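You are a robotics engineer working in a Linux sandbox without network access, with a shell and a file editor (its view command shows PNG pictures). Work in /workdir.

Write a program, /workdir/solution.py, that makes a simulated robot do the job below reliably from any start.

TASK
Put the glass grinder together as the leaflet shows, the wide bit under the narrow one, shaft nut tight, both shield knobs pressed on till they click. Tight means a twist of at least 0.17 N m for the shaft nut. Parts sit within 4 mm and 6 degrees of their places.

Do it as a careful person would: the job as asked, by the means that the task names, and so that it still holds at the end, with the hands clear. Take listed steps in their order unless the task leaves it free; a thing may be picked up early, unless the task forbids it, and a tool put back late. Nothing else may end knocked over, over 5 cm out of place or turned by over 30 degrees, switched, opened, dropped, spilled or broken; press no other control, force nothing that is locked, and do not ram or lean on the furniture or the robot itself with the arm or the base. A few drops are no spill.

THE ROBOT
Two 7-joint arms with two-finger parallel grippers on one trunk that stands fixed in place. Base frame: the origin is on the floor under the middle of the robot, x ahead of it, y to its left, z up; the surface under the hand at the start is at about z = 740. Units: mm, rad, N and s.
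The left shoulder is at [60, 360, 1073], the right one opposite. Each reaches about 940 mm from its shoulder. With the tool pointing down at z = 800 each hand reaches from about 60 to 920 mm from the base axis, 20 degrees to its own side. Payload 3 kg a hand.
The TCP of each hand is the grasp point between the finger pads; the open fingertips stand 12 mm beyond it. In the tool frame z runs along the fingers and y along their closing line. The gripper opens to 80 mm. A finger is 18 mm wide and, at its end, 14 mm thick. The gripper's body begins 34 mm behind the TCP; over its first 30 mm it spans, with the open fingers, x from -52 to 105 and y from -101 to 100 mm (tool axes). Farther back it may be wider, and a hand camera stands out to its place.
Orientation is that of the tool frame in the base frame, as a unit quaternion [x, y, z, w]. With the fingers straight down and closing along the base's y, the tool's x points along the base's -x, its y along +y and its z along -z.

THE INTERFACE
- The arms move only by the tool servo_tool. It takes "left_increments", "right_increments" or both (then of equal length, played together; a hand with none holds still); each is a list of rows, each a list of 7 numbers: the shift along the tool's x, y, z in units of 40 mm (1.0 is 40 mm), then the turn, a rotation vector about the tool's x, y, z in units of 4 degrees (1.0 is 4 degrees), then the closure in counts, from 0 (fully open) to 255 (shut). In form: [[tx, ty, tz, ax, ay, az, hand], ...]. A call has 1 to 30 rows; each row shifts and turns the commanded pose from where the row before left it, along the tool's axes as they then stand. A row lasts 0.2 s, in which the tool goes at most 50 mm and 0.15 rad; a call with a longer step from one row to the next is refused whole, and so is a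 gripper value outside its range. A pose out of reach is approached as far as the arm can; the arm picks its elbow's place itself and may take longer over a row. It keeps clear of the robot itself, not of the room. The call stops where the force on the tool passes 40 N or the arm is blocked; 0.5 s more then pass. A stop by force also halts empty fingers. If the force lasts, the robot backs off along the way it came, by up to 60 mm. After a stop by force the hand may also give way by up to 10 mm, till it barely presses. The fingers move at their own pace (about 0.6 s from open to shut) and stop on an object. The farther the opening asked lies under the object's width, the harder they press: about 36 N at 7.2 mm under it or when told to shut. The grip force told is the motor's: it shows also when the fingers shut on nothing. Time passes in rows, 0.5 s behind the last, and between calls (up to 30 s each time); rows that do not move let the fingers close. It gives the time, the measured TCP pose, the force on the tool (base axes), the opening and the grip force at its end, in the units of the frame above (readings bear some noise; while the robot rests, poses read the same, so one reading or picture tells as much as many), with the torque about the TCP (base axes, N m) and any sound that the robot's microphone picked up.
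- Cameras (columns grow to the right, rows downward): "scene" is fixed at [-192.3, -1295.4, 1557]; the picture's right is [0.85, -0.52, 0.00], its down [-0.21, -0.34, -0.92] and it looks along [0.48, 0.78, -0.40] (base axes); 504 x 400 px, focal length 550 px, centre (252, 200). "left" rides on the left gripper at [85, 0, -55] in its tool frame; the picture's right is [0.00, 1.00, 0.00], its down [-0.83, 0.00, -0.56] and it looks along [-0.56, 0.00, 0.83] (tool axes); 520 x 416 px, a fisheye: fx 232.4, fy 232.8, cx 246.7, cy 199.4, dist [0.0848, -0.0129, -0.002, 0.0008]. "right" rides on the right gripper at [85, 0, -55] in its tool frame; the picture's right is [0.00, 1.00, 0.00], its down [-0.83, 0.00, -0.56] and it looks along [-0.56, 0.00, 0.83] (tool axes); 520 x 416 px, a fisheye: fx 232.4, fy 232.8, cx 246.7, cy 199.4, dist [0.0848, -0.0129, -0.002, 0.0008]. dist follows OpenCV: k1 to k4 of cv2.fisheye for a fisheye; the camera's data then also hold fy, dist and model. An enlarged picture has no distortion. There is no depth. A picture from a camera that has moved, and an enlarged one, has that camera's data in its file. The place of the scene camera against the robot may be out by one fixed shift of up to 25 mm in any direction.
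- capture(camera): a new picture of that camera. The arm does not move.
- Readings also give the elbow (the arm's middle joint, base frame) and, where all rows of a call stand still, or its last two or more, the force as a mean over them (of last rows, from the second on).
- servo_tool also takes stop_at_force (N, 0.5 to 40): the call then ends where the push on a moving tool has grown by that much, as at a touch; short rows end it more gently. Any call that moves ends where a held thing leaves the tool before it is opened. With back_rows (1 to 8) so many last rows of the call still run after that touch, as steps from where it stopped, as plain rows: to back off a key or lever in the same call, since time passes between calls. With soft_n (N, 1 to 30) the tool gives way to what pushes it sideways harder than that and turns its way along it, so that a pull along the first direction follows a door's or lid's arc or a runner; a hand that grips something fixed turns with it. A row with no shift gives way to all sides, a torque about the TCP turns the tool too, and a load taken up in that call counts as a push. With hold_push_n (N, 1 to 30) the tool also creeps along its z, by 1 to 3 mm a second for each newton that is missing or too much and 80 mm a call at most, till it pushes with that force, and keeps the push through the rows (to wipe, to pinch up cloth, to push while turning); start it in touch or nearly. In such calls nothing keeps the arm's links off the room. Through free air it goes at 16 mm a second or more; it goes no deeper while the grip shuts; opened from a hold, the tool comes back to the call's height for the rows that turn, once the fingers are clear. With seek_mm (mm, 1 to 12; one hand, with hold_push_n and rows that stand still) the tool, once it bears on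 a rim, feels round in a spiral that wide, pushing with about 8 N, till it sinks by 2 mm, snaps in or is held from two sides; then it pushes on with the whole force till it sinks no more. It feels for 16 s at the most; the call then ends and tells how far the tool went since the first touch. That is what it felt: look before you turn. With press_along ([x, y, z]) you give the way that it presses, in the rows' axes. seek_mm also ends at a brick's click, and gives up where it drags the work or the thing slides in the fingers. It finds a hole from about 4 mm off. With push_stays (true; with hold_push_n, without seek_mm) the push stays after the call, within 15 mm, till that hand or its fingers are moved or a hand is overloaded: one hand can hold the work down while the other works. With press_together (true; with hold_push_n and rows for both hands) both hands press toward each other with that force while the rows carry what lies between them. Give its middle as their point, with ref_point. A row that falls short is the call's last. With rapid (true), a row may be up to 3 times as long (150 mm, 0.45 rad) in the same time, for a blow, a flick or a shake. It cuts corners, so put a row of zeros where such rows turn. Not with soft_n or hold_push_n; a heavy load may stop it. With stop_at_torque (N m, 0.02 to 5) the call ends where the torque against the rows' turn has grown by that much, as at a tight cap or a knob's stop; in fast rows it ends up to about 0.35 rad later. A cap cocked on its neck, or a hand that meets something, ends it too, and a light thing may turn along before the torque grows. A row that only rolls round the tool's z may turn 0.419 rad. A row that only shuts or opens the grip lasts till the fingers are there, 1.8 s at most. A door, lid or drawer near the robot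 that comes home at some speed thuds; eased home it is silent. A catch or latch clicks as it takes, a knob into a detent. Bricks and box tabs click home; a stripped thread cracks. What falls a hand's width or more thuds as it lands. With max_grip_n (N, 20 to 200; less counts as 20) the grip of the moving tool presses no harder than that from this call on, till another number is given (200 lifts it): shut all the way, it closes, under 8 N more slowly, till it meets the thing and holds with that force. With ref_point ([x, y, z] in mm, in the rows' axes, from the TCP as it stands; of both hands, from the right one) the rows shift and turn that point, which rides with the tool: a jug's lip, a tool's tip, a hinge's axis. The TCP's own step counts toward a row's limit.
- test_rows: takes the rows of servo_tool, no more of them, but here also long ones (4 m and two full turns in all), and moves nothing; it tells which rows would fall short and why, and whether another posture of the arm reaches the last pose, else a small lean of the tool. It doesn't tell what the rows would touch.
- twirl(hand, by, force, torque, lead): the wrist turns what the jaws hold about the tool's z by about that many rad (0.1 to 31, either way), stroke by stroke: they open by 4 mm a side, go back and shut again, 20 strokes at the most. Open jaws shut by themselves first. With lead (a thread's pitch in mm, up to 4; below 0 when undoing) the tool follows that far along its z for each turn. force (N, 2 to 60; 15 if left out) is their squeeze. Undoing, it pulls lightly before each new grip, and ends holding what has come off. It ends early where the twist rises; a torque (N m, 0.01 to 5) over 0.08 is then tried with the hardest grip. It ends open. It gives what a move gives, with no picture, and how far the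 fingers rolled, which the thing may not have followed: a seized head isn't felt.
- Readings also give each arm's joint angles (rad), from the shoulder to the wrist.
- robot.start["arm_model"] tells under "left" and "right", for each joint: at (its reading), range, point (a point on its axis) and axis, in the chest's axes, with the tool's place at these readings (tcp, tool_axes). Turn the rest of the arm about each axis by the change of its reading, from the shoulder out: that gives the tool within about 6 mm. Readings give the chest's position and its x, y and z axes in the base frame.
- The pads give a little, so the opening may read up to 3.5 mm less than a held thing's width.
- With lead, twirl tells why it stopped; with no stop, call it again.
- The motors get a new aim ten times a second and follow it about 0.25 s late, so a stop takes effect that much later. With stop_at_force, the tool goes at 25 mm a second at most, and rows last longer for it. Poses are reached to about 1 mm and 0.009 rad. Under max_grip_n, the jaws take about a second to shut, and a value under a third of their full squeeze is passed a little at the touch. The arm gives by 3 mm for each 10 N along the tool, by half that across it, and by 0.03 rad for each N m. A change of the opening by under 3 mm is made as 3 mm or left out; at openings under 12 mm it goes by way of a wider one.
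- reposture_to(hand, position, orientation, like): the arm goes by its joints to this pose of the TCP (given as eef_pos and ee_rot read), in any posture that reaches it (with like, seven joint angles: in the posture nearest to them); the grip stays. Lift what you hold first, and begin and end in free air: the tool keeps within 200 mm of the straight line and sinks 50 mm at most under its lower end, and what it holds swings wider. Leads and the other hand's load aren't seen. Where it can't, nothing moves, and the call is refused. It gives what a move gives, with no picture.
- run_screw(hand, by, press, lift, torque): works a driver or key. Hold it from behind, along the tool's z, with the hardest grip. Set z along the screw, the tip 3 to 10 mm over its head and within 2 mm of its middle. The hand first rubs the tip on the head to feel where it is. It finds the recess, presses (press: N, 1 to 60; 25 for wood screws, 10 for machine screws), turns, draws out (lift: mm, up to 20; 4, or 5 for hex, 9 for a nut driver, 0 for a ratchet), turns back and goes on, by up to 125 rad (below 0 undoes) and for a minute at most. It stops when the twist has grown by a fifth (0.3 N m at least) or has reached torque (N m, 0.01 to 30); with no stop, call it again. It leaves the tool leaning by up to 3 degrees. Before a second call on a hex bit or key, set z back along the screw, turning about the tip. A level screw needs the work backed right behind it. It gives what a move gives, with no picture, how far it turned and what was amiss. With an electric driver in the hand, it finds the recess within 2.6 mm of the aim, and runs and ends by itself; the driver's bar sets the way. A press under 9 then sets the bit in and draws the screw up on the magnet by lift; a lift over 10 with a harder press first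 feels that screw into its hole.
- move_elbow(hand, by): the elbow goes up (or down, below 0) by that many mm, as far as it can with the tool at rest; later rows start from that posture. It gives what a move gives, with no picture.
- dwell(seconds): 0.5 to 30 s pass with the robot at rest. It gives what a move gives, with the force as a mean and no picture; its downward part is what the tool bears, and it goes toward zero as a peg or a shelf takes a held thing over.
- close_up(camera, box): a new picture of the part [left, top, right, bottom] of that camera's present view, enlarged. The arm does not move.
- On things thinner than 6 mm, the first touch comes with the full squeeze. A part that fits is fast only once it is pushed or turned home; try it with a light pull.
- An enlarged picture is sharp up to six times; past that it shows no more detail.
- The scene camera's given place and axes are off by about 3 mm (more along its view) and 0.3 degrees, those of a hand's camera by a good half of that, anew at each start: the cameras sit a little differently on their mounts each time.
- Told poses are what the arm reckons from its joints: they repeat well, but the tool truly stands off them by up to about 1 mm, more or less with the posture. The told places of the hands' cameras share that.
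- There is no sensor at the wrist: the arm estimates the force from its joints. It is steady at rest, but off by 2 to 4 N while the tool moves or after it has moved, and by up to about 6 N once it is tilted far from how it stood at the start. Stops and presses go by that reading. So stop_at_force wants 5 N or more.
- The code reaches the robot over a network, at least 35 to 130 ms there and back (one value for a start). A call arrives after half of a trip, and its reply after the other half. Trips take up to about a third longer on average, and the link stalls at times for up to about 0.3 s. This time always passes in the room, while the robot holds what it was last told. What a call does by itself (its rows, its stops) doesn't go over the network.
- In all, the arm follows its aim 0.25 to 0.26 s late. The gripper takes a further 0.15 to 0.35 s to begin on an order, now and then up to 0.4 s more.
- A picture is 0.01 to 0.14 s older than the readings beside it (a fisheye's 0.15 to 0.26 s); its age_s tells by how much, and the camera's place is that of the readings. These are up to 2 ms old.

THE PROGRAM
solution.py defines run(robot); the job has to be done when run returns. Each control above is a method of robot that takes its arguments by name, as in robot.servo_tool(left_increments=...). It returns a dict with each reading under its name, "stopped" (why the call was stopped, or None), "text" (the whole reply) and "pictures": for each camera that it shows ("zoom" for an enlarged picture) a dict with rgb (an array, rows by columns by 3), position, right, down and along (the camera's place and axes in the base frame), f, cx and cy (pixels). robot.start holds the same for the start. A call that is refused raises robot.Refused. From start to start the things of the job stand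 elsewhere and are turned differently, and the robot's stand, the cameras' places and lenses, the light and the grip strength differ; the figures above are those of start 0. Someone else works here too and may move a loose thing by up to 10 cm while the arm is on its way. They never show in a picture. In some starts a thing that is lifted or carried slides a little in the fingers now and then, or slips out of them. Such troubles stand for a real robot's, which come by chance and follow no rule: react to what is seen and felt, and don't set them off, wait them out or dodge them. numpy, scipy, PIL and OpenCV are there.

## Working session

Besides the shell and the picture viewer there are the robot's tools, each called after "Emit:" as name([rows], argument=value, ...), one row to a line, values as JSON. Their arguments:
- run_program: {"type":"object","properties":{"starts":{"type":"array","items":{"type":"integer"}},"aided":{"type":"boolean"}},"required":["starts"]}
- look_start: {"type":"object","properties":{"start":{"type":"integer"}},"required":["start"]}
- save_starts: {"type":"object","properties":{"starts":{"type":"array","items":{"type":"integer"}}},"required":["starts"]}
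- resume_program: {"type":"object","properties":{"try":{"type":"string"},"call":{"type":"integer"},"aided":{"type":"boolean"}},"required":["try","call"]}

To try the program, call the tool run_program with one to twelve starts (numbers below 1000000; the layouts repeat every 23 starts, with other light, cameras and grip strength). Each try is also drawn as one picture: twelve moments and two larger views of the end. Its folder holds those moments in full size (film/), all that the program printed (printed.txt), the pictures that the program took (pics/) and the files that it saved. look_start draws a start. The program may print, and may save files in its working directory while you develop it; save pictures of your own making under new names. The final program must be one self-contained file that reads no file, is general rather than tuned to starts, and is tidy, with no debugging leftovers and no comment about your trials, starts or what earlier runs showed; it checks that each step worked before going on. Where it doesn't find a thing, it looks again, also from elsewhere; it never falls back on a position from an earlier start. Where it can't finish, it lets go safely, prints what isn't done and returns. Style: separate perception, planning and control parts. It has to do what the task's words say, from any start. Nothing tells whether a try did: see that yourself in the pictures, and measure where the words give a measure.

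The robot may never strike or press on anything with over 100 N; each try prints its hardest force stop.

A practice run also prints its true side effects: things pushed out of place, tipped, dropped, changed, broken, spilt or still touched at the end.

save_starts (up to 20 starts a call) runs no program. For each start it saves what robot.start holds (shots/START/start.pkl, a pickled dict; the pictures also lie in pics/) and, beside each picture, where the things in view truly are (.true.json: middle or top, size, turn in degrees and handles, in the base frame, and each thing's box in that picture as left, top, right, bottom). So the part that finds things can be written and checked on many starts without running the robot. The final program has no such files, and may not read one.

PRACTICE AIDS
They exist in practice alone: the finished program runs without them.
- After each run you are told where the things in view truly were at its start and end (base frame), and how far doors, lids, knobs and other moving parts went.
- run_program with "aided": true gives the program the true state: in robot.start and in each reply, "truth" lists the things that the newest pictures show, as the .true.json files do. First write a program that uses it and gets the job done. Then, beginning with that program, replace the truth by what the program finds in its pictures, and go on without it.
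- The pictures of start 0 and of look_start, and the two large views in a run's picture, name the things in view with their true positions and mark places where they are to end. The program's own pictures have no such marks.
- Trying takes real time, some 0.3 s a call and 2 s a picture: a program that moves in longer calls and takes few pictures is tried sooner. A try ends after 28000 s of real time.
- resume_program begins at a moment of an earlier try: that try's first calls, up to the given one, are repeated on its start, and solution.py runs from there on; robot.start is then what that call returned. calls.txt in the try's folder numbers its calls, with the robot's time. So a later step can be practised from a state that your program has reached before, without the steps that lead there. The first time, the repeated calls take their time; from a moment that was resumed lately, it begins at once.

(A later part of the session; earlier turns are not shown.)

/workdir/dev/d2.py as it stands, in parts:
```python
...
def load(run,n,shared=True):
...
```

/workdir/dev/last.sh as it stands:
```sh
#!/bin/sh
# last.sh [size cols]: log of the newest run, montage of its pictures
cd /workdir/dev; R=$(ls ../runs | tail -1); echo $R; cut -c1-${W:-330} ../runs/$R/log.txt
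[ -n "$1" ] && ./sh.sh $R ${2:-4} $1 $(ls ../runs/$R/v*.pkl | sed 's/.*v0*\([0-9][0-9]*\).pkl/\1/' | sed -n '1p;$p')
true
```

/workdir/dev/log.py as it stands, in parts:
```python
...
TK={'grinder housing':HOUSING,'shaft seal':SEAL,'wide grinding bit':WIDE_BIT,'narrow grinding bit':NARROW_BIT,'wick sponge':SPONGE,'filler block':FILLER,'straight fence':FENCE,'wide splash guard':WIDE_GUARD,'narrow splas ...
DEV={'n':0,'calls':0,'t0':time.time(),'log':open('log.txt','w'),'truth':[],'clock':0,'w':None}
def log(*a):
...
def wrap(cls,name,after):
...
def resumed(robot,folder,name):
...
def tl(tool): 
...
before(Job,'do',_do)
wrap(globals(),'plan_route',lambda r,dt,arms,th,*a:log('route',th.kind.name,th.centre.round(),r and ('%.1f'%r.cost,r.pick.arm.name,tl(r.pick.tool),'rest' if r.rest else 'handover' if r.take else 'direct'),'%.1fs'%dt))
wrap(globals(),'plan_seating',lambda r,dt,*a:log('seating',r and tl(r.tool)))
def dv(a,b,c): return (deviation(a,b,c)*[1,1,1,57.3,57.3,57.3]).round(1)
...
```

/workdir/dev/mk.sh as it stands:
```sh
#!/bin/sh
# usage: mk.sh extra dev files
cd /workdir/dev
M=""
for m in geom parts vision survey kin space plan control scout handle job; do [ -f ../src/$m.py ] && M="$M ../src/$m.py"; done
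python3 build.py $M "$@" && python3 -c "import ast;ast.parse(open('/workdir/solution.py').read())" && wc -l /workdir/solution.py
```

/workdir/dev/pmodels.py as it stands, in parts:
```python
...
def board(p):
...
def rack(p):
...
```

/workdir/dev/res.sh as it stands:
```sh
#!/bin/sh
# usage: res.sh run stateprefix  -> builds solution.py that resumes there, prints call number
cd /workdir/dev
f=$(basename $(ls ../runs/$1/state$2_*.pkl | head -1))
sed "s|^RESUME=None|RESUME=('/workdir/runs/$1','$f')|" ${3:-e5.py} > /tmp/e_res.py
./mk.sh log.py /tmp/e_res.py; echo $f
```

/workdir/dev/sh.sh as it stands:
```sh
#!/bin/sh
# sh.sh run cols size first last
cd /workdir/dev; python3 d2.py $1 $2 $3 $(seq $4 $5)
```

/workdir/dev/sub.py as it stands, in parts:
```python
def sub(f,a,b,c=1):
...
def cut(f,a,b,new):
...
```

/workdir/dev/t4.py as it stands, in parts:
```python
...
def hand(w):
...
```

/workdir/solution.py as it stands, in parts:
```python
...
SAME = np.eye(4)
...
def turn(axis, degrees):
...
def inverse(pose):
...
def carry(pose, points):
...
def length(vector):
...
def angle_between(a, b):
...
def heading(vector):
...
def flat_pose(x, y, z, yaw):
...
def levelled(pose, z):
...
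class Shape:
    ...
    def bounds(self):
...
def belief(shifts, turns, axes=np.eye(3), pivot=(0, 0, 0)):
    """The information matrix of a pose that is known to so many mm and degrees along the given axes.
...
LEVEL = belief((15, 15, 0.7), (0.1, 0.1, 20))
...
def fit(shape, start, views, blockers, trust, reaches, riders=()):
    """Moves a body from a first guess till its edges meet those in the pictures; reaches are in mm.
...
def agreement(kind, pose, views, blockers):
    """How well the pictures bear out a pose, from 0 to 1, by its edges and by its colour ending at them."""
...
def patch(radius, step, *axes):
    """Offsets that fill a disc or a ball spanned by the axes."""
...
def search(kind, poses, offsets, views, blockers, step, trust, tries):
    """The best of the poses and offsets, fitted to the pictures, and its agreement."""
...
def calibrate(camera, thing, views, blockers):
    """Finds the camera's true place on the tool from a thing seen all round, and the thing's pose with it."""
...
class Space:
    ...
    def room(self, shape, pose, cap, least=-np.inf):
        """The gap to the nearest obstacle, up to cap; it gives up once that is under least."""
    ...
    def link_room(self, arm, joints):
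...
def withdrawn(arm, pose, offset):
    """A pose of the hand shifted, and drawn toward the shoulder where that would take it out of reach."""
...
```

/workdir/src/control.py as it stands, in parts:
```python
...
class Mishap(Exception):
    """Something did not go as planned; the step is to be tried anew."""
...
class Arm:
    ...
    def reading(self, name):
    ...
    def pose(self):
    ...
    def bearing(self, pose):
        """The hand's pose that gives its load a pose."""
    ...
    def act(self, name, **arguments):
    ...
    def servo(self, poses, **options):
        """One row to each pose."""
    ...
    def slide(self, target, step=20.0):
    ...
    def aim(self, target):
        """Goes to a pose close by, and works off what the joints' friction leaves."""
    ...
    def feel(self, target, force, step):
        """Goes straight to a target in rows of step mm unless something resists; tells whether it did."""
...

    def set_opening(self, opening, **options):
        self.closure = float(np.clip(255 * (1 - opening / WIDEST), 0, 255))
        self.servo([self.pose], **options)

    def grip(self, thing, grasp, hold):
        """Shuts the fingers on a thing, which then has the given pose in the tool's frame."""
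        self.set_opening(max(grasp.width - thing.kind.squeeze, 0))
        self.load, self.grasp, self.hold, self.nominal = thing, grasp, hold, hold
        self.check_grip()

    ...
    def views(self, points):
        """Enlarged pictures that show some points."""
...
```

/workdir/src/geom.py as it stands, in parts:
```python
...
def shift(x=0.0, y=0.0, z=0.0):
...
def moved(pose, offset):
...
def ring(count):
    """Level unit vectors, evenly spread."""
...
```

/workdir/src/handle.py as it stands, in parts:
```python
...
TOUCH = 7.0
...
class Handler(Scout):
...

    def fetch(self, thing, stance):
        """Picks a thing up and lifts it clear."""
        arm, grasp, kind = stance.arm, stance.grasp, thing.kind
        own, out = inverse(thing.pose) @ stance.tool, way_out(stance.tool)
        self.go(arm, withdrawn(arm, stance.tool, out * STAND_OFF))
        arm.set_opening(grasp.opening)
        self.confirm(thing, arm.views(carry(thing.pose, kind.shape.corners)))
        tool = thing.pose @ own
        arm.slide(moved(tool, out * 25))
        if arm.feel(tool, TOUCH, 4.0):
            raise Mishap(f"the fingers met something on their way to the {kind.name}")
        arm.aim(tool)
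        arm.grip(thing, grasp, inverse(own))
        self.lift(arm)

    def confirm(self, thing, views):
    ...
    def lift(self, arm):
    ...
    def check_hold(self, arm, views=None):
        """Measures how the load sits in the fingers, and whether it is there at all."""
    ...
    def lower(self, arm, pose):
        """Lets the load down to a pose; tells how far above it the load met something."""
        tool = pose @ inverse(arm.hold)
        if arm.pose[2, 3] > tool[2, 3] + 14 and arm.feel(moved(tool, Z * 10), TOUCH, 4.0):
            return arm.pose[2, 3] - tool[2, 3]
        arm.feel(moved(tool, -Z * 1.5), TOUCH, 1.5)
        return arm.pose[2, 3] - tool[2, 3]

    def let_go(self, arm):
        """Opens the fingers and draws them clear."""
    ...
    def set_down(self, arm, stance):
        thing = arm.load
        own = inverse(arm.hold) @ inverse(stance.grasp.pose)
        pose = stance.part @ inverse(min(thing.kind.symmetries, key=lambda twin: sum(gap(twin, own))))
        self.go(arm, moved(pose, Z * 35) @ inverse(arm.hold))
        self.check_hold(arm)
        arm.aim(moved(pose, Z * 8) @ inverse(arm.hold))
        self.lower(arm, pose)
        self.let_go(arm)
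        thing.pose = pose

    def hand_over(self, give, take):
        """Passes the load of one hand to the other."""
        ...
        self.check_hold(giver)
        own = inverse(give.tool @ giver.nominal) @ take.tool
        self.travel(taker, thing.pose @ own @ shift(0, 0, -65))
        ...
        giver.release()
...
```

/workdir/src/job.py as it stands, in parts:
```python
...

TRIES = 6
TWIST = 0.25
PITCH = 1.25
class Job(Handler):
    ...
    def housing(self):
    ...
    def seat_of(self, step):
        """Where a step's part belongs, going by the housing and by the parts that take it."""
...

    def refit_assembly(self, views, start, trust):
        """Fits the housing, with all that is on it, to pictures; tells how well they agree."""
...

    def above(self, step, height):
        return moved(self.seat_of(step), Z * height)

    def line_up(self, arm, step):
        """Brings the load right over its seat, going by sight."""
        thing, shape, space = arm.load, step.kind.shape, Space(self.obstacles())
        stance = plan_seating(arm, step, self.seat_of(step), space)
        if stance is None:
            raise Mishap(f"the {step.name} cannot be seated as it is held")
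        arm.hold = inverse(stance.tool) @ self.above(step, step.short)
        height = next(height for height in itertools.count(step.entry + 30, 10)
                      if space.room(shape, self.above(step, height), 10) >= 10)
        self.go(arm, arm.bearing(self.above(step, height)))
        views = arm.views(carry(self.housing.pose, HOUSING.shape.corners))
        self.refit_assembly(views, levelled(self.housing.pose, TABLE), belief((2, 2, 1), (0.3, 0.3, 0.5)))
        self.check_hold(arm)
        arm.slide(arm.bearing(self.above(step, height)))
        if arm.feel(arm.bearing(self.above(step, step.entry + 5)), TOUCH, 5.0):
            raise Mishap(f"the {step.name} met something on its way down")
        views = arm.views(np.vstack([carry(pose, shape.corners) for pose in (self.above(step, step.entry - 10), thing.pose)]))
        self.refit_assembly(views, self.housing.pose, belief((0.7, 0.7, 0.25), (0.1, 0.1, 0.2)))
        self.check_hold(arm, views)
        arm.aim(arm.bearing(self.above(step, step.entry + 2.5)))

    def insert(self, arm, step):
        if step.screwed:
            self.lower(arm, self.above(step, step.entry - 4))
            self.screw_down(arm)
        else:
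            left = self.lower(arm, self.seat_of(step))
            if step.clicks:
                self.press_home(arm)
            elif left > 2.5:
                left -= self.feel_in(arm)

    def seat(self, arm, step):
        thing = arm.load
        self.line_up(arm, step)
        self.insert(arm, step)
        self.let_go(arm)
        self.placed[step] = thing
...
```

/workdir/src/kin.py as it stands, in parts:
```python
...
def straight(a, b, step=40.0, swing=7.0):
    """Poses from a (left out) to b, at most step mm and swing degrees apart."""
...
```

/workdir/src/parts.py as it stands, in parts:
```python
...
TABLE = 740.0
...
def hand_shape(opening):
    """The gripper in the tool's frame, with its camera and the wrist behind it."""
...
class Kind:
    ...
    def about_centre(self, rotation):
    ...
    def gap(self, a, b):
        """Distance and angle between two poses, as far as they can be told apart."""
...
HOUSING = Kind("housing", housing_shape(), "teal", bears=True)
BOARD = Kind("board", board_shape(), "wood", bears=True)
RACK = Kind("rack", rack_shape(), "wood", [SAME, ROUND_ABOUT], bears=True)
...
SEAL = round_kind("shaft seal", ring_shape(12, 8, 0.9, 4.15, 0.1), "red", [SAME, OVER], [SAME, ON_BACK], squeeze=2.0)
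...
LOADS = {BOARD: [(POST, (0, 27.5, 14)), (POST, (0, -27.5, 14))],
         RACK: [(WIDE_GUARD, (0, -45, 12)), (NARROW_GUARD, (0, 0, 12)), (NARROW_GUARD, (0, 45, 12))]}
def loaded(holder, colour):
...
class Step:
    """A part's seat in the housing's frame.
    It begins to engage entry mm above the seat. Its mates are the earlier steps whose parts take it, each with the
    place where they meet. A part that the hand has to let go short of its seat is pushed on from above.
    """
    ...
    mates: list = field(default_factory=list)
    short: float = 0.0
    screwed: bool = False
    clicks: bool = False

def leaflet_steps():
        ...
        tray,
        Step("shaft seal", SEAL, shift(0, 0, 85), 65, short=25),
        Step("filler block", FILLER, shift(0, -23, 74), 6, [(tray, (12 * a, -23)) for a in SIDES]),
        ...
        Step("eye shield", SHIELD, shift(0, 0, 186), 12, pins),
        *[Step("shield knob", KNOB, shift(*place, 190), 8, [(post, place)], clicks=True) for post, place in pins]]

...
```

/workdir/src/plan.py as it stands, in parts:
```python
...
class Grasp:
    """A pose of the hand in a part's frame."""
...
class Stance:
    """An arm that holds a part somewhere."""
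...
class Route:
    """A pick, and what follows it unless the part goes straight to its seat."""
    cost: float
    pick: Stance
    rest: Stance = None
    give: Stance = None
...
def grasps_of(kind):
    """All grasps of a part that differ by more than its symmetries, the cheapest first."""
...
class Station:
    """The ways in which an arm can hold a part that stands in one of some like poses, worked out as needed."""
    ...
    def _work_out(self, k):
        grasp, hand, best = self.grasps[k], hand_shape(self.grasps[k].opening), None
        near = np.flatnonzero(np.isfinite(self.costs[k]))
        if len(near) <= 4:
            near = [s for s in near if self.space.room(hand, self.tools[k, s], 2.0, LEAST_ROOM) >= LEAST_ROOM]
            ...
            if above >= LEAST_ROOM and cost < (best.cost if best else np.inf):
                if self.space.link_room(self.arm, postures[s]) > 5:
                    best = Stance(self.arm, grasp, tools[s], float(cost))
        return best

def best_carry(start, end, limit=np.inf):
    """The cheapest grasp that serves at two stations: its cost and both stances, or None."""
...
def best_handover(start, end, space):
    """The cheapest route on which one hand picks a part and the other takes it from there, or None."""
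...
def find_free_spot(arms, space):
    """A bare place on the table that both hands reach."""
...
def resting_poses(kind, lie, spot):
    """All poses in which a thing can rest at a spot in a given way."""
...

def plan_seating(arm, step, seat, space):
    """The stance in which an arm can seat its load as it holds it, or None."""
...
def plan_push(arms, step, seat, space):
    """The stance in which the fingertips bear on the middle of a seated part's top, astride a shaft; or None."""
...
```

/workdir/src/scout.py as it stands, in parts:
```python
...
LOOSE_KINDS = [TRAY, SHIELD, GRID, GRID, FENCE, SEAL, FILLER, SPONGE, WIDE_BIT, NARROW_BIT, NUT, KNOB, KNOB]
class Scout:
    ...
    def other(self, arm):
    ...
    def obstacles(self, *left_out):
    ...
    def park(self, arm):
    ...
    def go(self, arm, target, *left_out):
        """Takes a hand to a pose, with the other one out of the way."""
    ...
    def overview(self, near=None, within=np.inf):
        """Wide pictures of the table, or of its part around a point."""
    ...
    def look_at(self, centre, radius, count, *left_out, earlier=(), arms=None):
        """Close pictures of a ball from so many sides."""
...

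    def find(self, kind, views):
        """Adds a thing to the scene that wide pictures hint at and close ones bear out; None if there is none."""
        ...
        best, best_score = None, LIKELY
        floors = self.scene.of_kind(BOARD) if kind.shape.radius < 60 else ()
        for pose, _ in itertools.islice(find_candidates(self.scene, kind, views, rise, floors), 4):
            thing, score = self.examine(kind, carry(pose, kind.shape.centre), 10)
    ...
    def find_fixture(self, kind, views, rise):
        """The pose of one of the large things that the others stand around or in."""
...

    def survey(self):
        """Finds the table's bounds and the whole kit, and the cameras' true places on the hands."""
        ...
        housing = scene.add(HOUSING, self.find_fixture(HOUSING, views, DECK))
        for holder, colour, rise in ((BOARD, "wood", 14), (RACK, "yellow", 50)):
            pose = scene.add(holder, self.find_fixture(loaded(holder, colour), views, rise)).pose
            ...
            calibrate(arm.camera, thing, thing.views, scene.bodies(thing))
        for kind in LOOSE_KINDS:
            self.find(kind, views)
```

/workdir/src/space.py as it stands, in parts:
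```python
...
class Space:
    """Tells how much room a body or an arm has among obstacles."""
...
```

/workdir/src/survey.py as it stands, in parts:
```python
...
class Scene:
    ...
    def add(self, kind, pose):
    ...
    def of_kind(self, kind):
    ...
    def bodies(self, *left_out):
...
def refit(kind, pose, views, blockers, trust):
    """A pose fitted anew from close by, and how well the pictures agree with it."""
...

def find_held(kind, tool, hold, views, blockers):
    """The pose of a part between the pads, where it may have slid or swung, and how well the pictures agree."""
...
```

```bash
cd /workdir/dev; cat > e6.py <<'E'
RESUME=None
MODE='A'
def seal(arm,tag):
    arm.views(arm.pose[:3,3]-Z*5+ring(4)*30);log(tag,arm.pose[:3,3],arm.opening,arm.reading('ft_force'),[(t['centre'],t['tilt']) for t in DEV['truth'] if 'seal' in t['name']])
def run(robot):
    try:
        w=resumed(robot,*RESUME);step=w.steps[1];th=w.scene.of_kind(SEAL)[0];left=15.7;arm=w.arms[0]
        s=plan_push([arm],step,w.seat_of(step),Space(w.obstacles(th)));log(tl(s.tool),s.cost)
        down=lambda:(-arm.pose[2,:3]).tolist()
        if MODE=='A':
            tool=s.tool;arm.set_opening(11)
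            w.go(arm,moved(tool,Z*75))
            arm.feel(moved(tool,Z*(left+3)),TOUCH,4);arm.aim(moved(tool,Z*(left+3)));seal(arm,'near')
            arm.servo([arm.pose]*25,hold_push_n=25,press_along=down());seal(arm,'pushed')
        else:
            tool=moved(s.tool,-Z*7.5)@shift(0,0,0);arm.set_opening(33)
            w.go(arm,moved(tool,Z*75))
            arm.feel(moved(tool,Z*left),TOUCH,4);arm.aim(moved(tool,Z*left));seal(arm,'near')
            arm.set_opening(0);seal(arm,'held')
            arm.servo([arm.pose]*25,hold_push_n=25,press_along=down());seal(arm,'pushed')
        log('left',arm.pose[2,3]-tool[2,3])
        arm.servo([arm.pose]*2,hold_push_n=25,seek_mm=1.5,press_along=down());seal(arm,'pushed')
        log('left',arm.pose[2,3]-tool[2,3])
        if MODE!='A': arm.set_opening(33)
        arm.servo(straight(arm.pose,moved(arm.pose,Z*40),10));seal(arm,'up')
    except Exception: log(traceback.format_exc())
E
./res.sh 027_start0 91 e6.py
```

```text
2374 /workdir/solution.py
state91_302.pkl
```

Emit:
resume_program(try="027_start0", call=302, aided=true)

```text
start 0: the program ran to its end; ended at 533 s after 24 calls; force stops 0; side effects: none; picture: runs/028_start0/film.png
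truly, at the start (base frame, mm): grinder housing middle [665.0, 190.0, 815.0], turned -1.0 degrees; water tray middle [564.0, 450.0, 755.0], turned 41.0 degrees; work grid middle [765.0, 392.0, 748.0], turned 8.0 degrees; work grid middle [780.0, 605.0, 748.0], turned -29.0 degrees; shaft seal middle [400.0, 170.0, 744.0], turned -33.0 degrees; wide grinding bit middle [585.0, -269.0, 752.0], turned 155.0 degrees; narrow grinding bit middle [544.0, -246.0, 750.0], turned 91.0 degrees; wick sponge middle [805.0, -13.0, 761.0], turned -162.0 degrees; filler block middle [744.0, -119.0, 752.0], turned 79.0 degrees; straight fence middle [700.0, 13.0, 759.0], turned -161.0 degrees; wide splash guard middle [856.0, -191.0, 794.0], turned 3.0 degrees; narrow splash guard middle [850.0, -101.0, 794.0], turned 3.0 degrees; shield post middle [673.0, -129.0, 818.0], turned -91.0 degrees; narrow splash guard middle [853.0, -146.0, 794.0], turned 3.0 degrees; shield post middle [672.0, -184.0, 818.0], turned -91.0 degrees; eye shield middle [563.0, 656.0, 750.0], turned -177.0 degrees
truly, at the end (base frame, mm): grinder housing middle [665.0, 190.0, 815.0], turned -1.0 degrees; water tray middle [665.0, 185.0, 825.0], turned -1.0 degrees; work grid middle [765.0, 392.0, 748.0], turned 8.0 degrees; work grid middle [780.0, 605.0, 748.0], turned -29.0 degrees; shaft seal middle [665.0, 185.0, 841.0], turned -10.0 degrees; wide grinding bit middle [585.0, -269.0, 752.0], turned 155.0 degrees; narrow grinding bit middle [544.0, -246.0, 750.0], turned 91.0 degrees; wick sponge middle [805.0, -13.0, 761.0], turned -162.0 degrees; filler block middle [744.0, -119.0, 752.0], turned 79.0 degrees; straight fence middle [700.0, 13.0, 759.0], turned -161.0 degrees; wide splash guard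 middle [856.0, -191.0, 794.0], turned 3.0 degrees; narrow splash guard middle [850.0, -101.0, 794.0], turned 3.0 degrees; shield post middle [673.0, -129.0, 818.0], turned -91.0 degrees; narrow splash guard middle [853.0, -146.0, 794.0], turned 3.0 degrees; shield post middle [672.0, -184.0, 818.0], turned -91.0 degrees; eye shield middle [563.0, 656.0, 750.0], turned -177.0 degrees
```

```bash
cd /workdir/dev; ./last.sh; sed -i "s/^MODE='A'/MODE='B'/" e6.py; ./res.sh 027_start0 91 e6.py
```

```text
028_start0
[74 c302 t0] [665. 185. 849.] yaw -151 lean 42 2.7918891300590465
[75 c317 t505] near [665.3 184.  868.1] 11.2 [-1.7  2.5  2.3] [([665.0, 185.0, 845.0], 1)]
[75 c318 t511]    servo_tool left {'hold_push_n': 25, 'press_along': [-0.6646157783760924, 0.0019075860538263212, 0.747182861319094]} [667.0, 183.8, 861.7] F [-1.3, 1.9, 24.6] w 11.6 0.7 
[76 c320 t512] pushed [667.  183.8 861.4] 11.6 [-1.4  2.  24.7] [([665.0, 185.0, 843.0], 6)]
[76 c320 t512] left 12.17949999907978
[76 c321 t529]    servo_tool left {'hold_push_n': 25, 'seek_mm': 1.5, 'press_along': [-0.675067078286836, -0.004414216296598494, 0.7377431494143214]} [666.8, 184.0, 859.9] F [-1.6, 1.6, 8.8] w 11.4 0.5 the left tool went since the first touch: [-0.1, 0.0, -1.4]
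[77 c323 t530] pushed [666.8 184.  859.9] 11.4 [-1.4  1.2  8.9] [([665.0, 185.0, 841.0], 6)]
[77 c323 t530] left 10.67949999907978
[78 c326 t533] up [665.8 184.  895.8] 11.2 [-1.4  0.6  1.3] [([665.0, 185.0, 841.0], 6)]
2374 /workdir/solution.py
state91_302.pkl
```

Emit:
resume_program(try="027_start0", call=302, aided=true)

```text
start 0: the program ran to its end; ended at 531 s after 24 calls; force stops 0; side effects: none; picture: runs/029_start0/film.png
truly, at the start (base frame, mm): grinder housing middle [665.0, 190.0, 815.0], turned -1.0 degrees; water tray middle [564.0, 450.0, 755.0], turned 41.0 degrees; work grid middle [765.0, 392.0, 748.0], turned 8.0 degrees; work grid middle [780.0, 605.0, 748.0], turned -29.0 degrees; shaft seal middle [400.0, 170.0, 744.0], turned -33.0 degrees; wide grinding bit middle [585.0, -269.0, 752.0], turned 155.0 degrees; narrow grinding bit middle [544.0, -246.0, 750.0], turned 91.0 degrees; wick sponge middle [805.0, -13.0, 761.0], turned -162.0 degrees; filler block middle [744.0, -119.0, 752.0], turned 79.0 degrees; straight fence middle [700.0, 13.0, 759.0], turned -161.0 degrees; wide splash guard middle [856.0, -191.0, 794.0], turned 3.0 degrees; narrow splash guard middle [850.0, -101.0, 794.0], turned 3.0 degrees; shield post middle [673.0, -129.0, 818.0], turned -91.0 degrees; narrow splash guard middle [853.0, -146.0, 794.0], turned 3.0 degrees; shield post middle [672.0, -184.0, 818.0], turned -91.0 degrees; eye shield middle [563.0, 656.0, 750.0], turned -177.0 degrees
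truly, at the end (base frame, mm): grinder housing middle [665.0, 190.0, 815.0], turned -1.0 degrees; water tray middle [665.0, 185.0, 825.0], turned -1.0 degrees; work grid middle [765.0, 392.0, 748.0], turned 8.0 degrees; work grid middle [780.0, 605.0, 748.0], turned -29.0 degrees; shaft seal middle [664.0, 185.0, 830.0], turned 5.0 degrees; wide grinding bit middle [585.0, -269.0, 752.0], turned 155.0 degrees; narrow grinding bit middle [544.0, -246.0, 750.0], turned 91.0 degrees; wick sponge middle [805.0, -13.0, 761.0], turned -162.0 degrees; filler block middle [744.0, -119.0, 752.0], turned 79.0 degrees; straight fence middle [700.0, 13.0, 759.0], turned -161.0 degrees; wide splash guard middle [856.0, -191.0, 794.0], turned 3.0 degrees; narrow splash guard middle [850.0, -101.0, 794.0], turned 3.0 degrees; shield post middle [673.0, -129.0, 818.0], turned -91.0 degrees; narrow splash guard middle [853.0, -146.0, 794.0], turned 3.0 degrees; shield post middle [672.0, -184.0, 818.0], turned -91.0 degrees; eye shield middle [563.0, 656.0, 750.0], turned -177.0 degrees
```

```bash
cd /workdir/dev; ./last.sh -300 5
```

```text
029_start0
[74 c302 t0] [665. 185. 849.] yaw -151 lean 42 2.7918891300590465
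[75 c313 t501] near [665.5 184.3 857.6] 33.3 [-2.7  1.1  1.9] [([665.0, 185.0, 845.0], 1)]
[76 c316 t504] held [665.5 184.5 857.6] 22.6 [-2.3  2.4  2.2] [([665.0, 185.0, 845.0], 1)]
[76 c317 t510]    servo_tool left {'hold_push_n': 25, 'press_along': [-0.6671756076525246, 0.004878629581344357, 0.7448844927415879]} [665.5, 184.6, 839.4] F [-6.6, 4.0, 25.1] w 21.4 36.1 
[77 c319 t511] pushed [665.5 184.6 839.4] 21.4 [-6.4  4.  25. ] [([665.0, 185.0, 830.0], 1)]
[77 c319 t511] left -2.3205000009202195
[77 c320 t526]    servo_tool left {'hold_push_n': 25, 'seek_mm': 1.5, 'press_along': [-0.6711111555337885, 8.995592159846688e-05, 0.7413567351997522]} [665.0, 184.9, 839.4] F [0.5, 2.0, 1.1] w 21.4 36.1 the left tool went since the first touch: [-0.5, 0.2, -0.1]|stopped in row 2 (left hand): it sank and bears again, or is held f
[78 c322 t527] pushed [665.  184.9 839.4] 21.4 [-1.   2.3  1.2] [([664.0, 185.0, 830.0], 0)]
[78 c322 t527] left -2.3205000009202195
[79 c326 t531] up [665.3 184.7 878.8] 32.5 [-1.5  1.2  1.9] [([664.0, 185.0, 830.0], 0)]
```

```bash
cd /workdir/dev
python3 - <<'E'
from sub import *
cut('src/plan.py','def plan_seating(',None,'''def seat_station(arm, space, step, seat, grasps):
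    station = Station(arm, space, seat @ step.kind.symmetries, grasps)
    if step.screwed:
        station.bounds[[abs(grasp.pose[2, 2]) < 0.995 or length(grasp.pose[:2, 3]) > 1.2 for grasp in grasps]] = np.inf
    return station


def plan_regrip(arms, step, seat, space):
    """The stance in which a hand can hold a part all the way down to its seat, or None."""
    best = (np.inf, None)
    for arm in arms:
        station = seat_station(arm, space, step, seat, grasps_of(step.kind))
        best = best_carry(station, station, best[0]) or best
    return best[1]


def best_rest(starts, thing, space, spot, limit):
    """The cheapest route that sets a thing down at a spot, more upright than it was or else nearer; or None."""
    kind, best = thing.kind, None
    tilt = min(angle_between((thing.pose @ twin)[:3, 2], Z) for twin in kind.twins)
    most = tilt + (-20 if length((thing.centre - spot)[:2]) < 60 else 20)
    for lie in kind.lies:
        its_tilt = kind.gap(kind.about_centre(lie), SAME)[1]
        poses, detour = resting_poses(kind, lie, spot), 2.0 + its_tilt / 15
        for start in starts:
            if its_tilt < most or start.arm.load:
                found = best_carry(start, Station(start.arm, space, poses, start.grasps), limit - detour)
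                if found:
                    limit = found[0] + detour
                    best = Route(limit, found[1], rest=found[2])
    return best


def plan_route(arms, thing, step, seat, space, shunned=()):
    """How to bring a thing, held or not, to its seat or nearer to it; None if no hand can do that."""
    kind, seat = thing.kind, moved(seat, Z * step.short)
    starts = [Held(arm) for arm in arms if arm.load is thing]
    starts = starts or [Station(arm, space, thing.pose @ kind.symmetries, grasps_of(kind), shunned) for arm in arms]
    best = Route(np.inf, None)
    for start in starts:
        found = best_carry(start, seat_station(start.arm, space, step, seat, start.grasps), best.cost)
        best = Route(found[0], found[1], place=found[2]) if found else best
    if best.cost < (np.inf if isinstance(starts[0], Held) else 6.0):
        return best
    if kind.can_be_set_down:
        best = best_rest(starts, thing, space, find_free_spot(arms, space), best.cost) or best
    else:
        for start in starts:
            taker = arms[start.arm is arms[0]]
            route = best_handover(start, seat_station(taker, space, step, seat, grasps_of(kind)), space)
            best = route if route and route.cost + 2.0 < best.cost else best
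    return best if best.pick else None
''')
sub('src/plan.py','''    """A pick, and what follows it unless the part goes straight to its seat."""
    cost: float
    pick: Stance
''','''    """A pick, and what follows it: the part is placed, or set down to rest, or given to the other hand."""
    cost: float
    pick: Stance
    place: Stance = None
''')
sub('src/plan.py','def best_carry(','''class Held:
    """Stands in for a station where the part is in a hand already."""

    def __init__(self, arm):
        self.arm, self.bounds = arm, np.zeros(1)
        self.grasps = [Grasp(arm.load.kind, inverse(arm.hold), arm.grasp.pinch)]
        self.grasps[0].fits = True

    def best(self, k):
        return Stance(self.arm, self.grasps[k], self.arm.pose, 0.0)


def best_carry(''')
sub('src/plan.py','''                if self.space.link_room(self.arm, postures[s]) > 5:
''','''                if self.space.link_room(self.arm, postures[s]) > 5 and self.space.room(shut, tools[s], 1.0) > 0:
''')
sub('src/plan.py','''        near = np.flatnonzero(np.isfinite(self.costs[k]))
''','''        shut = hand_shape(round(grasp.width) - 3 * math.isfinite(grasp.kind.squeeze))
        near = np.flatnonzero(np.isfinite(self.costs[k]))
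''')

# survey
sub('src/survey.py','def find_held(','''def refit_group(scene, members, views, start, trust):
    """Fits a thing to pictures along with the others that ride on it, and moves them all."""
    own = [inverse(members[0].pose) @ thing.pose for thing in members]
    riders = [(thing.kind.shape, pose) for thing, pose in zip(members[1:], own[1:])]
    base = fit(members[0].kind.shape, start, views, scene.bodies(*members), trust, (3, 2.5, 2, 1.5, 1, 0.8, 0.7), riders)
    for thing, pose in zip(members, own):
        thing.pose = base @ pose


def find_held(''')
cut('src/scout.py','        for holder, colour, rise in','        for kind in LOOSE_KINDS','''        board, rack = (self.find_holder(*holder, views) for holder in ((BOARD, "wood", 14), (RACK, "yellow", 50)))
        for arm, thing in zip(self.arms, (housing, board[0])):
            thing.pose = levelled(thing.pose, TABLE)
            thing.views = self.look_at(thing.centre, 0.9 * thing.kind.shape.radius, 5, thing, arms=[arm])
            calibrate(arm.camera, thing, thing.views, scene.bodies(thing))
        self.measure_loads(board, board[0].views)
        self.measure_loads(rack, self.look_at(rack[0].centre + 30 * Z, 100, 3, *rack))
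''')
sub('src/scout.py','    def survey(self):','''    def find_holder(self, holder, colour, rise, views):
        """Adds a holder to the scene, and what stands in it; returns them all."""
        pose = levelled(self.find_fixture(loaded(holder, colour), views, rise), TABLE)
        return [self.scene.add(holder, pose)] + [self.scene.add(kind, pose @ shift(*at)) for kind, at in LOADS[holder]]

    def measure_loads(self, members, views):
        """Fits a holder to close pictures, and then each of the things that stand in it."""
        holder, *loads = members
        for thing, (_, at) in zip(loads, LOADS[holder.kind]):
            thing.pose = holder.pose @ shift(*at)
        pose, _ = search(loaded(holder.kind, "wood"), [holder.pose @ turn(Z, yaw) for yaw in (0, -2, 2, -4, 4)],
                         patch(8, 1.5, X, Y), views, self.scene.bodies(*members), 1.5, LEVEL, 3)
        refit_group(self.scene, members, views, pose, LEVEL)
        for thing in loads:
            trust = belief((3, 1.5, 0.7), (2, 0.5, 1), thing.pose[:3, :3], -thing.kind.shape.centre)
            thing.pose, _ = refit(thing.kind, thing.pose, views, self.scene.bodies(thing), trust)

    def find_again(self, thing):
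        """Looks for a lost thing, first where it was last and then all over the table."""
        scene = self.scene
        for within in (230, np.inf):
            views = self.overview(thing.centre, within)
            floors = [other for other in scene.things if other.kind.bears and other is not thing]
            scene.things.remove(thing)
            found = views and self.find(thing.kind, views, floors)
            if found:
                return
            scene.things.append(thing)
        raise Mishap(f"the {thing.kind.name} is nowhere to be seen")

    def survey(self):''')
sub('src/scout.py','def find(self, kind, views):','def find(self, kind, views, floors):')
sub('src/scout.py','''        floors = self.scene.of_kind(BOARD) if kind.shape.radius < 60 else ()
''','')
sub('src/scout.py','            self.find(kind, views)','            self.find(kind, views, board[:1] if kind.shape.radius < 60 else ())')

# control
sub('src/control.py','    def set_opening(','''    def press(self, force, within):
        """Feels for the way in, straight down and within some mm, and then pushes with a force; returns the reply."""
        return self.servo([self.pose] * 2, hold_push_n=force, seek_mm=within, press_along=(-self.pose[2, :3]).tolist())

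    def set_opening(''')
sub('src/control.py','self.load, self.grasp, self.hold, self.nominal = thing, grasp, hold, hold','self.load, self.grasp, self.hold = thing, grasp, hold')
sub('src/handle.py','''        thing = arm.load
        own = inverse(arm.hold) @ inverse(stance.grasp.pose)
        pose = stance.part @ inverse(min(thing.kind.symmetries, key=lambda twin: sum(gap(twin, own))))
''','''        thing, pose = arm.load, stance.part
''')
sub('src/handle.py','own = inverse(give.tool @ giver.nominal) @ take.tool','own = take.grasp.pose')
sub('src/handle.py','self.go(arm, moved(pose, Z * 35) @ inverse(arm.hold))','self.go(arm, arm.bearing(moved(pose, Z * 35)))')
sub('src/handle.py','arm.aim(moved(pose, Z * 8) @ inverse(arm.hold))','arm.aim(arm.bearing(moved(pose, Z * 8)))')
sub('src/handle.py','tool = pose @ inverse(arm.hold)','tool = arm.bearing(pose)')
sub('src/parts.py','Step("shaft seal", SEAL, shift(0, 0, 85), 65, short=25)','Step("shaft seal", SEAL, shift(0, 0, 85), 65, short=25, push=28)')
sub('src/parts.py','    short: float = 0.0\n','    short: float = 0.0\n    push: float = 12.0\n')
sub('src/parts.py','clicks=True)','push=28, clicks=True)')
sub('src/parts.py','A part that the hand has to let go short of its seat is pushed on from above.','The first grasp takes it no farther than short mm above the seat, with up to push N.')

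cut('src/job.py','    def refit_assembly(',None,'''    def above(self, step, height):
        return moved(self.seat_of(step), Z * height)

    def offset(self, step, pose):
        """How far a pose of a step's part is beside its seat, above it, and turned against it."""
        seat = self.seat_of(step)
        way = carry(pose, step.kind.shape.centre) - carry(seat, step.kind.shape.centre)
        return length(way[:2]), way[2], step.kind.gap(pose, seat)[1]

    def refit_assembly(self, views, start, trust):
        """Fits the housing, with all that is on it, to pictures; tells how well they agree."""
        refit_group(self.scene, [self.housing, *self.placed.values()], views, start, trust)
        return agreement(HOUSING, self.housing.pose, views, self.scene.bodies(self.housing))

    def route_for(self, step, thing):
        return plan_route(self.arms, thing, step, self.seat_of(step), Space(self.obstacles(thing)), self.shunned)

    def take_up(self, step):
        """Gets a step's part into a hand that can seat it; returns the stance in which it can."""
        for _ in range(8):
            things = [arm.load for arm in self.arms if arm.load]
            for thing in self.scene.of_kind(step.kind):
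                if thing.is_lost:
                    self.find_again(thing)
            things = things or [thing for thing in self.scene.of_kind(step.kind) if thing not in self.placed.values()]
            routes = [(route, thing) for thing in things if (route := self.route_for(step, thing))]
            if not routes:
                raise Mishap(f"no hand can bring the {step.name} to its seat")
            route, thing = min(routes, key=lambda pair: pair[0].cost)
            if route.pick.arm.load is None:
                self.fetch(thing, route.pick)
            elif route.place:
                return route.place
            elif route.rest:
                self.set_down(route.pick.arm, route.rest)
            else:
                self.hand_over(route.give, route.take)
        raise Mishap(f"the {step.name} does not come to lie as needed")

    def line_up(self, stance, step):
        """Brings a hand's load right over its seat, going by sight."""
        arm, shape, space = stance.arm, step.kind.shape, Space(self.obstacles())
        arm.hold = inverse(stance.tool) @ self.above(step, step.short)
        height = next(height for height in itertools.count(step.entry + 30, 10)
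                      if space.room(shape, self.above(step, height), 10) >= 10)
        self.go(arm, arm.bearing(self.above(step, height)))
        views = arm.views(carry(self.housing.pose, HOUSING.shape.corners))
        self.refit_assembly(views, levelled(self.housing.pose, TABLE), belief((2, 2, 1), (0.3, 0.3, 0.5)))
        self.check_hold(arm)
        arm.slide(arm.bearing(self.above(step, height)))
        if arm.feel(arm.bearing(self.above(step, step.entry + 5)), TOUCH, 5.0):
            raise Mishap(f"the {step.name} met something on its way down")
        views = arm.views(np.vstack([carry(pose, shape.corners) for pose in (self.above(step, step.entry - 10), arm.load.pose)]))
        self.refit_assembly(views, self.housing.pose, belief((0.7, 0.7, 0.25), (0.1, 0.1, 0.2)))
        self.check_hold(arm, views)
        arm.aim(arm.bearing(self.above(step, step.entry + 2.5)))

    def insert(self, arm, step, short):
        """Lets the load down till it is short mm above its seat; where it catches, feels for the way and pushes."""
        if step.push > LIGHT_PUSH:
            arm.set_opening(0)
        left = self.lower(arm, self.above(step, short))
        for _ in range(4):
            if left < 1.5:
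                break
            arm.press(step.push, 3)
            before, left = left, self.offset(step, arm.load.pose)[1] - short
            if before - left < 1.5:
                break

    def screw_down(self, arm, step):
        self.lower(arm, self.above(step, step.entry - 4))
        for _ in range(4):
            reply = arm.act("twirl", hand=arm.name, by=31, force=15, torque=TWIST, lead=PITCH)
            if reply["stopped"]:
                break

    def drive(self, arm, step, short):
        """Puts the load, which is lined up, into its seat and lets it go."""
        thing = arm.load
        if step.screwed:
            self.screw_down(arm, step)
        else:
            self.insert(arm, step, short)
        beside, height, _ = self.offset(step, thing.pose)
        if beside > 4 or height > step.entry - 2:
            raise Mishap(f"the {step.name} does not go into its seat")
        self.placed[step] = thing
        self.let_go(arm)
        return arm

    def drive_on(self, step):
        """Takes a new hold of a part that stands proud of its seat, and drives it on."""
        thing = self.placed[step]
        stance = plan_regrip(self.arms, step, self.seat_of(step), Space(self.obstacles(thing)))
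        if stance is None:
            raise Mishap(f"no hand can get at the {step.name}")
        height = self.offset(step, thing.pose)[1]
        thing.pose = self.above(step, height)
        stance.tool = moved(stance.tool, Z * height)
        self.take_hold(thing, stance)
        del self.placed[step]
        return self.drive(stance.arm, step, 0.0)

    def inspect(self, arm, step):
        """Looks at a part that has just been let go; tells whether it sits in its seat."""
        thing = self.placed[step]
        views = arm.views(carry(thing.pose, thing.kind.shape.corners))
        pose, score = refit(thing.kind, thing.pose, views, self.scene.bodies(thing), belief((1, 1, 1), (1, 1, 1)))
        beside, height, angle = self.offset(step, pose)
        thing.pose = pose
        return height < 3

    def recover(self):
        for arm in self.arms:
            if arm.pose[2, 3] < 1000:
                arm.servo(straight(arm.pose, withdrawn(arm, arm.pose, Z * 40), 5.0), stop_at_force=20)

    def do(self, step):
        """Does one step, over again if need be; tells whether it is done."""
        self.shunned = []
        for _ in range(TRIES):
            try:
                if step in self.placed:
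                    arm = self.drive_on(step)
                else:
                    stance = self.take_up(step)
                    self.line_up(stance, step)
                    arm = self.drive(stance.arm, step, step.short)
                if self.inspect(arm, step):
                    return True
            except Mishap as mishap:
                print(f"{step.name}: {mishap}")
                self.recover()
        return False

    def assemble(self):
        for step in self.steps:
            if step not in self.placed and not self.do(step):
                break
        for arm in self.arms:
            self.park(arm)
''')
sub('src/job.py','TRIES = 6\n','TRIES = 3\nLIGHT_PUSH = 15.0\n')
sub('src/handle.py','''    def fetch(self, thing, stance):
        """Picks a thing up and lifts it clear."""
''','''    def fetch(self, thing, stance):
        """Picks a thing up and lifts it clear."""
        self.take_hold(thing, stance)
        self.lift(stance.arm)

    def take_hold(self, thing, stance):
''')
sub('src/handle.py','''        arm.grip(thing, grasp, inverse(own))
        self.lift(arm)
''','''        arm.grip(thing, grasp, inverse(own))
''')
sub('dev/log.py',"wrap(globals(),'plan_seating',lambda r,dt,*a:log('seating',r and tl(r.tool)))","wrap(globals(),'plan_regrip',lambda r,dt,*a:log('regrip',r and (r.arm.name,tl(r.tool)),'%.1fs'%dt))\nwrap(Job,'inspect',lambda r,dt,w,arm,step:log('   INSPECT',r,np.round(w.offset(step,w.placed[step].pose),1) if step in w.placed else None,true_offset(w,step)))\n"+'''def true_offset(w,step):
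    hs=[t for t in DEV['truth'] if t['name']=='grinder housing'];ts=[t for t in DEV['truth'] if TK.get(t['name']) is step.kind]
    if not hs or not ts: return ''
    H=flat_pose(*hs[0]['centre'],heading(w.housing.pose[:3,0]))@shift(*-HOUSING.shape.centre);c=carry(H@step.seat,step.kind.shape.centre)
    t=min(ts,key=lambda t:length(c-t['centre']));return 'TRUE off %s tilt %s'%((t['centre']-c).round(),t['tilt'])''')
sub('dev/log.py',"'rest' if r.rest else 'handover' if r.take else 'direct')","'rest '+tl(r.rest.tool) if r.rest else 'handover' if r.take else 'direct '+tl(r.place.tool))")
E
grep -n "def spread_out" -A10 ../src/plan.py | head -3; ./mk.sh log.py e5.py; python3 -m pyflakes ../solution.py 2>&1 | head
```

```text
175:def spread_out(station):
176-    """The numbers of a station's cheapest grasps, one for each turn and neighbourhood."""
177-    chosen = {}
2460 /workdir/solution.py
python3.13: No module named pyflakes
```

Emit:
run_program(starts=[4,12,16], aided=true)

```text
start 4: the program ran to its end; ended at 1238 s after 671 calls; force stops 0; side effects: none; picture: runs/030_start4/film.png
truly, at the start (base frame, mm): grinder housing middle [703.0, 196.0, 815.0], turned -94.0 degrees; water tray middle [537.0, 439.0, 755.0], turned 95.0 degrees; work grid middle [714.0, 426.0, 748.0], turned 15.0 degrees; work grid middle [887.0, 536.0, 748.0], turned 22.0 degrees; shaft seal middle [465.0, 71.0, 744.0], turned -35.0 degrees; wide grinding bit middle [765.0, -15.0, 752.0], turned -8.0 degrees; narrow grinding bit middle [665.0, -87.0, 764.0], turned -158.0 degrees; wick sponge middle [527.0, 115.0, 761.0], turned -41.0 degrees; filler block middle [471.0, -175.0, 752.0], turned 131.0 degrees; straight fence middle [682.0, -254.0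, 752.0], turned 3.0 degrees; wide splash guard middle [841.0, -214.0, 794.0], turned 4.0 degrees; narrow splash guard middle [835.0, -124.0, 794.0], turned 4.0 degrees; shield post middle [686.0, -128.0, 818.0], turned -89.0 degrees; narrow splash guard middle [838.0, -169.0, 794.0], turned 4.0 degrees; shield post middle [687.0, -183.0, 818.0], turned -89.0 degrees; eye shield middle [558.0, 656.0, 750.0], turned -28.0 degrees
truly, at the end (base frame, mm): grinder housing middle [702.0, 196.0, 815.0], turned -94.0 degrees; water tray middle [697.0, 196.0, 825.0], turned 87.0 degrees; work grid middle [699.0, 241.0, 842.0], turned 86.0 degrees; work grid middle [887.0, 536.0, 748.0], turned 22.0 degrees; shaft seal middle [697.0, 197.0, 830.0], turned -23.0 degrees; wide grinding bit middle [698.0, 196.0, 846.0], turned -54.0 degrees; narrow grinding bit middle [698.0, 196.0, 868.0], turned -118.0 degrees; wick sponge middle [750.0, 181.0, 831.0], turned -93.0 degrees; filler block middle [675.0, 197.0, 826.0], turned -93.0 degrees; straight fence middle [682.0, -254.0, 752.0], turned 3.0 degrees; wide splash guard middle [841.0, -214.0, 794.0], turned 4.0 degrees; narrow splash guard middle [835.0, -124.0, 794.0], turned 4.0 degrees; shield post middle [686.0, -128.0, 818.0], turned -89.0 degrees; narrow splash guard middle [838.0, -169.0, 794.0], turned 4.0 degrees; shield post middle [687.0, -183.0, 818.0], turned -89.0 degrees; eye shield middle [558.0, 656.0, 750.0], turned -28.0 degrees
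work grid: the work grid does not go into its seat
work grid: no hand can bring the work grid to its seat
work grid: no hand can bring the work grid to its seat
work grid: no hand can bring the work grid to its seat

start 12: the program ran to its end; ended at 552 s after 317 calls; force stops 0; side effects: none; picture: runs/030_start12/film.png
truly, at the start (base frame, mm): grinder housing middle [680.0, 299.0, 815.0], turned -3.0 degrees; water tray middle [520.0, 545.0, 755.0], turned 14.0 degrees; work grid middle [708.0, 499.0, 748.0], turned -13.0 degrees; work grid middle [901.0, 581.0, 748.0], turned -153.0 degrees; shaft seal middle [604.0, -12.0, 758.0], turned 84.0 degrees; wide grinding bit middle [728.0, 87.0, 752.0], turned -19.0 degrees; narrow grinding bit middle [522.0, 263.0, 750.0], turned -8.0 degrees; wick sponge middle [508.0, -92.0, 761.0], turned -127.0 degrees; filler block middle [653.0, -156.0, 752.0], turned 170.0 degrees; straight fence middle [878.0, -154.0, 752.0], turned 18.0 degrees; wide splash guard middle [822.0, -85.0, 794.0], turned 6.0 degrees; narrow splash guard middle [812.0, 5.0, 794.0], turned 6.0 degrees; shield post middle [675.0, -30.0, 818.0], turned -90.0 degrees; narrow splash guard middle [817.0, -40.0, 794.0], turned 6.0 degrees; shield post middle [675.0, -85.0, 818.0], turned -90.0 degrees; eye shield middle [597.0, 756.0, 750.0], turned 164.0 degrees
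truly, at the end (base frame, mm): grinder housing middle [680.0, 299.0, 815.0], turned -3.0 degrees; water tray middle [681.0, 294.0, 825.0], turned -3.0 degrees; work grid middle [708.0, 499.0, 748.0], turned -13.0 degrees; work grid middle [901.0, 581.0, 748.0], turned -153.0 degrees; shaft seal middle [680.0, 294.0, 845.0], turned 124.0 degrees; wide grinding bit middle [728.0, 87.0, 752.0], turned -19.0 degrees; narrow grinding bit middle [522.0, 263.0, 750.0], turned -8.0 degrees; wick sponge middle [508.0, -92.0, 761.0], turned -127.0 degrees; filler block middle [653.0, -156.0, 752.0], turned 170.0 degrees; straight fence middle [878.0, -154.0, 752.0], turned 18.0 degrees; wide splash guard middle [822.0, -85.0, 794.0], turned 6.0 degrees; narrow splash guard middle [812.0, 5.0, 794.0], turned 6.0 degrees; shield post middle [675.0, -30.0, 818.0], turned -90.0 degrees; narrow splash guard middle [817.0, -40.0, 794.0], turned 6.0 degrees; shield post middle [675.0, -85.0, 818.0], turned -90.0 degrees; eye shield middle [597.0, 756.0, 750.0], turned 164.0 degrees
shaft seal: no hand can get at the shaft seal
shaft seal: no hand can get at the shaft seal

start 16: the program ran to its end; ended at 546 s after 318 calls; force stops 0; side effects: none; picture: runs/030_start16/film.png
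truly, at the start (base frame, mm): grinder housing middle [622.0, 182.0, 815.0], turned -89.0 degrees; water tray middle [503.0, 450.0, 755.0], turned -136.0 degrees; work grid middle [735.0, 459.0, 748.0], turned -156.0 degrees; work grid middle [902.0, 557.0, 748.0], turned 36.0 degrees; shaft seal middle [781.0, -267.0, 744.0], turned -63.0 degrees; wide grinding bit middle [495.0, -218.0, 752.0], turned -22.0 degrees; narrow grinding bit middle [735.0, 34.0, 750.0], turned 78.0 degrees; wick sponge middle [495.0, 139.0, 761.0], turned -45.0 degrees; filler block middle [901.0, -148.0, 752.0], turned 81.0 degrees; straight fence middle [649.0, -283.0, 752.0], turned 109.0 degrees; wide splash guard middle [815.0, -183.0, 794.0], turned 0.0 degrees; narrow splash guard middle [815.0, -93.0, 794.0], turned 0.0 degrees; shield post middle [659.0, -128.0, 818.0], turned -89.0 degrees; narrow splash guard middle [815.0, -138.0, 794.0], turned 0.0 degrees; shield post middle [661.0, -183.0, 818.0], turned -89.0 degrees; eye shield middle [643.0, 696.0, 750.0], turned -160.0 degrees
truly, at the end (base frame, mm): grinder housing middle [615.0, 180.0, 815.0], turned -89.0 degrees; water tray middle [611.0, 181.0, 825.0], turned -89.0 degrees; work grid middle [735.0, 459.0, 748.0], turned -156.0 degrees; work grid middle [902.0, 557.0, 748.0], turned 36.0 degrees; shaft seal middle [610.0, 180.0, 847.0], turned -21.0 degrees; wide grinding bit middle [495.0, -218.0, 752.0], turned -22.0 degrees; narrow grinding bit middle [735.0, 34.0, 750.0], turned 78.0 degrees; wick sponge middle [495.0, 139.0, 761.0], turned -45.0 degrees; filler block middle [901.0, -148.0, 752.0], turned 81.0 degrees; straight fence middle [649.0, -283.0, 752.0], turned 109.0 degrees; wide splash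 guard middle [815.0, -183.0, 794.0], turned 0.0 degrees; narrow splash guard middle [815.0, -93.0, 794.0], turned 0.0 degrees; shield post middle [659.0, -128.0, 818.0], turned -89.0 degrees; narrow splash guard middle [815.0, -138.0, 794.0], turned 0.0 degrees; shield post middle [661.0, -183.0, 818.0], turned -89.0 degrees; eye shield middle [643.0, 696.0, 750.0], turned -160.0 degrees
water tray: the water tray does not go into its seat
shaft seal: the shaft seal is caught
shaft seal: the shaft seal does not go into its seat
shaft seal: the right arm did not get through: stopped in row 5 (right hand): the held thing left the tool; the commanded pose is now the measured one
```

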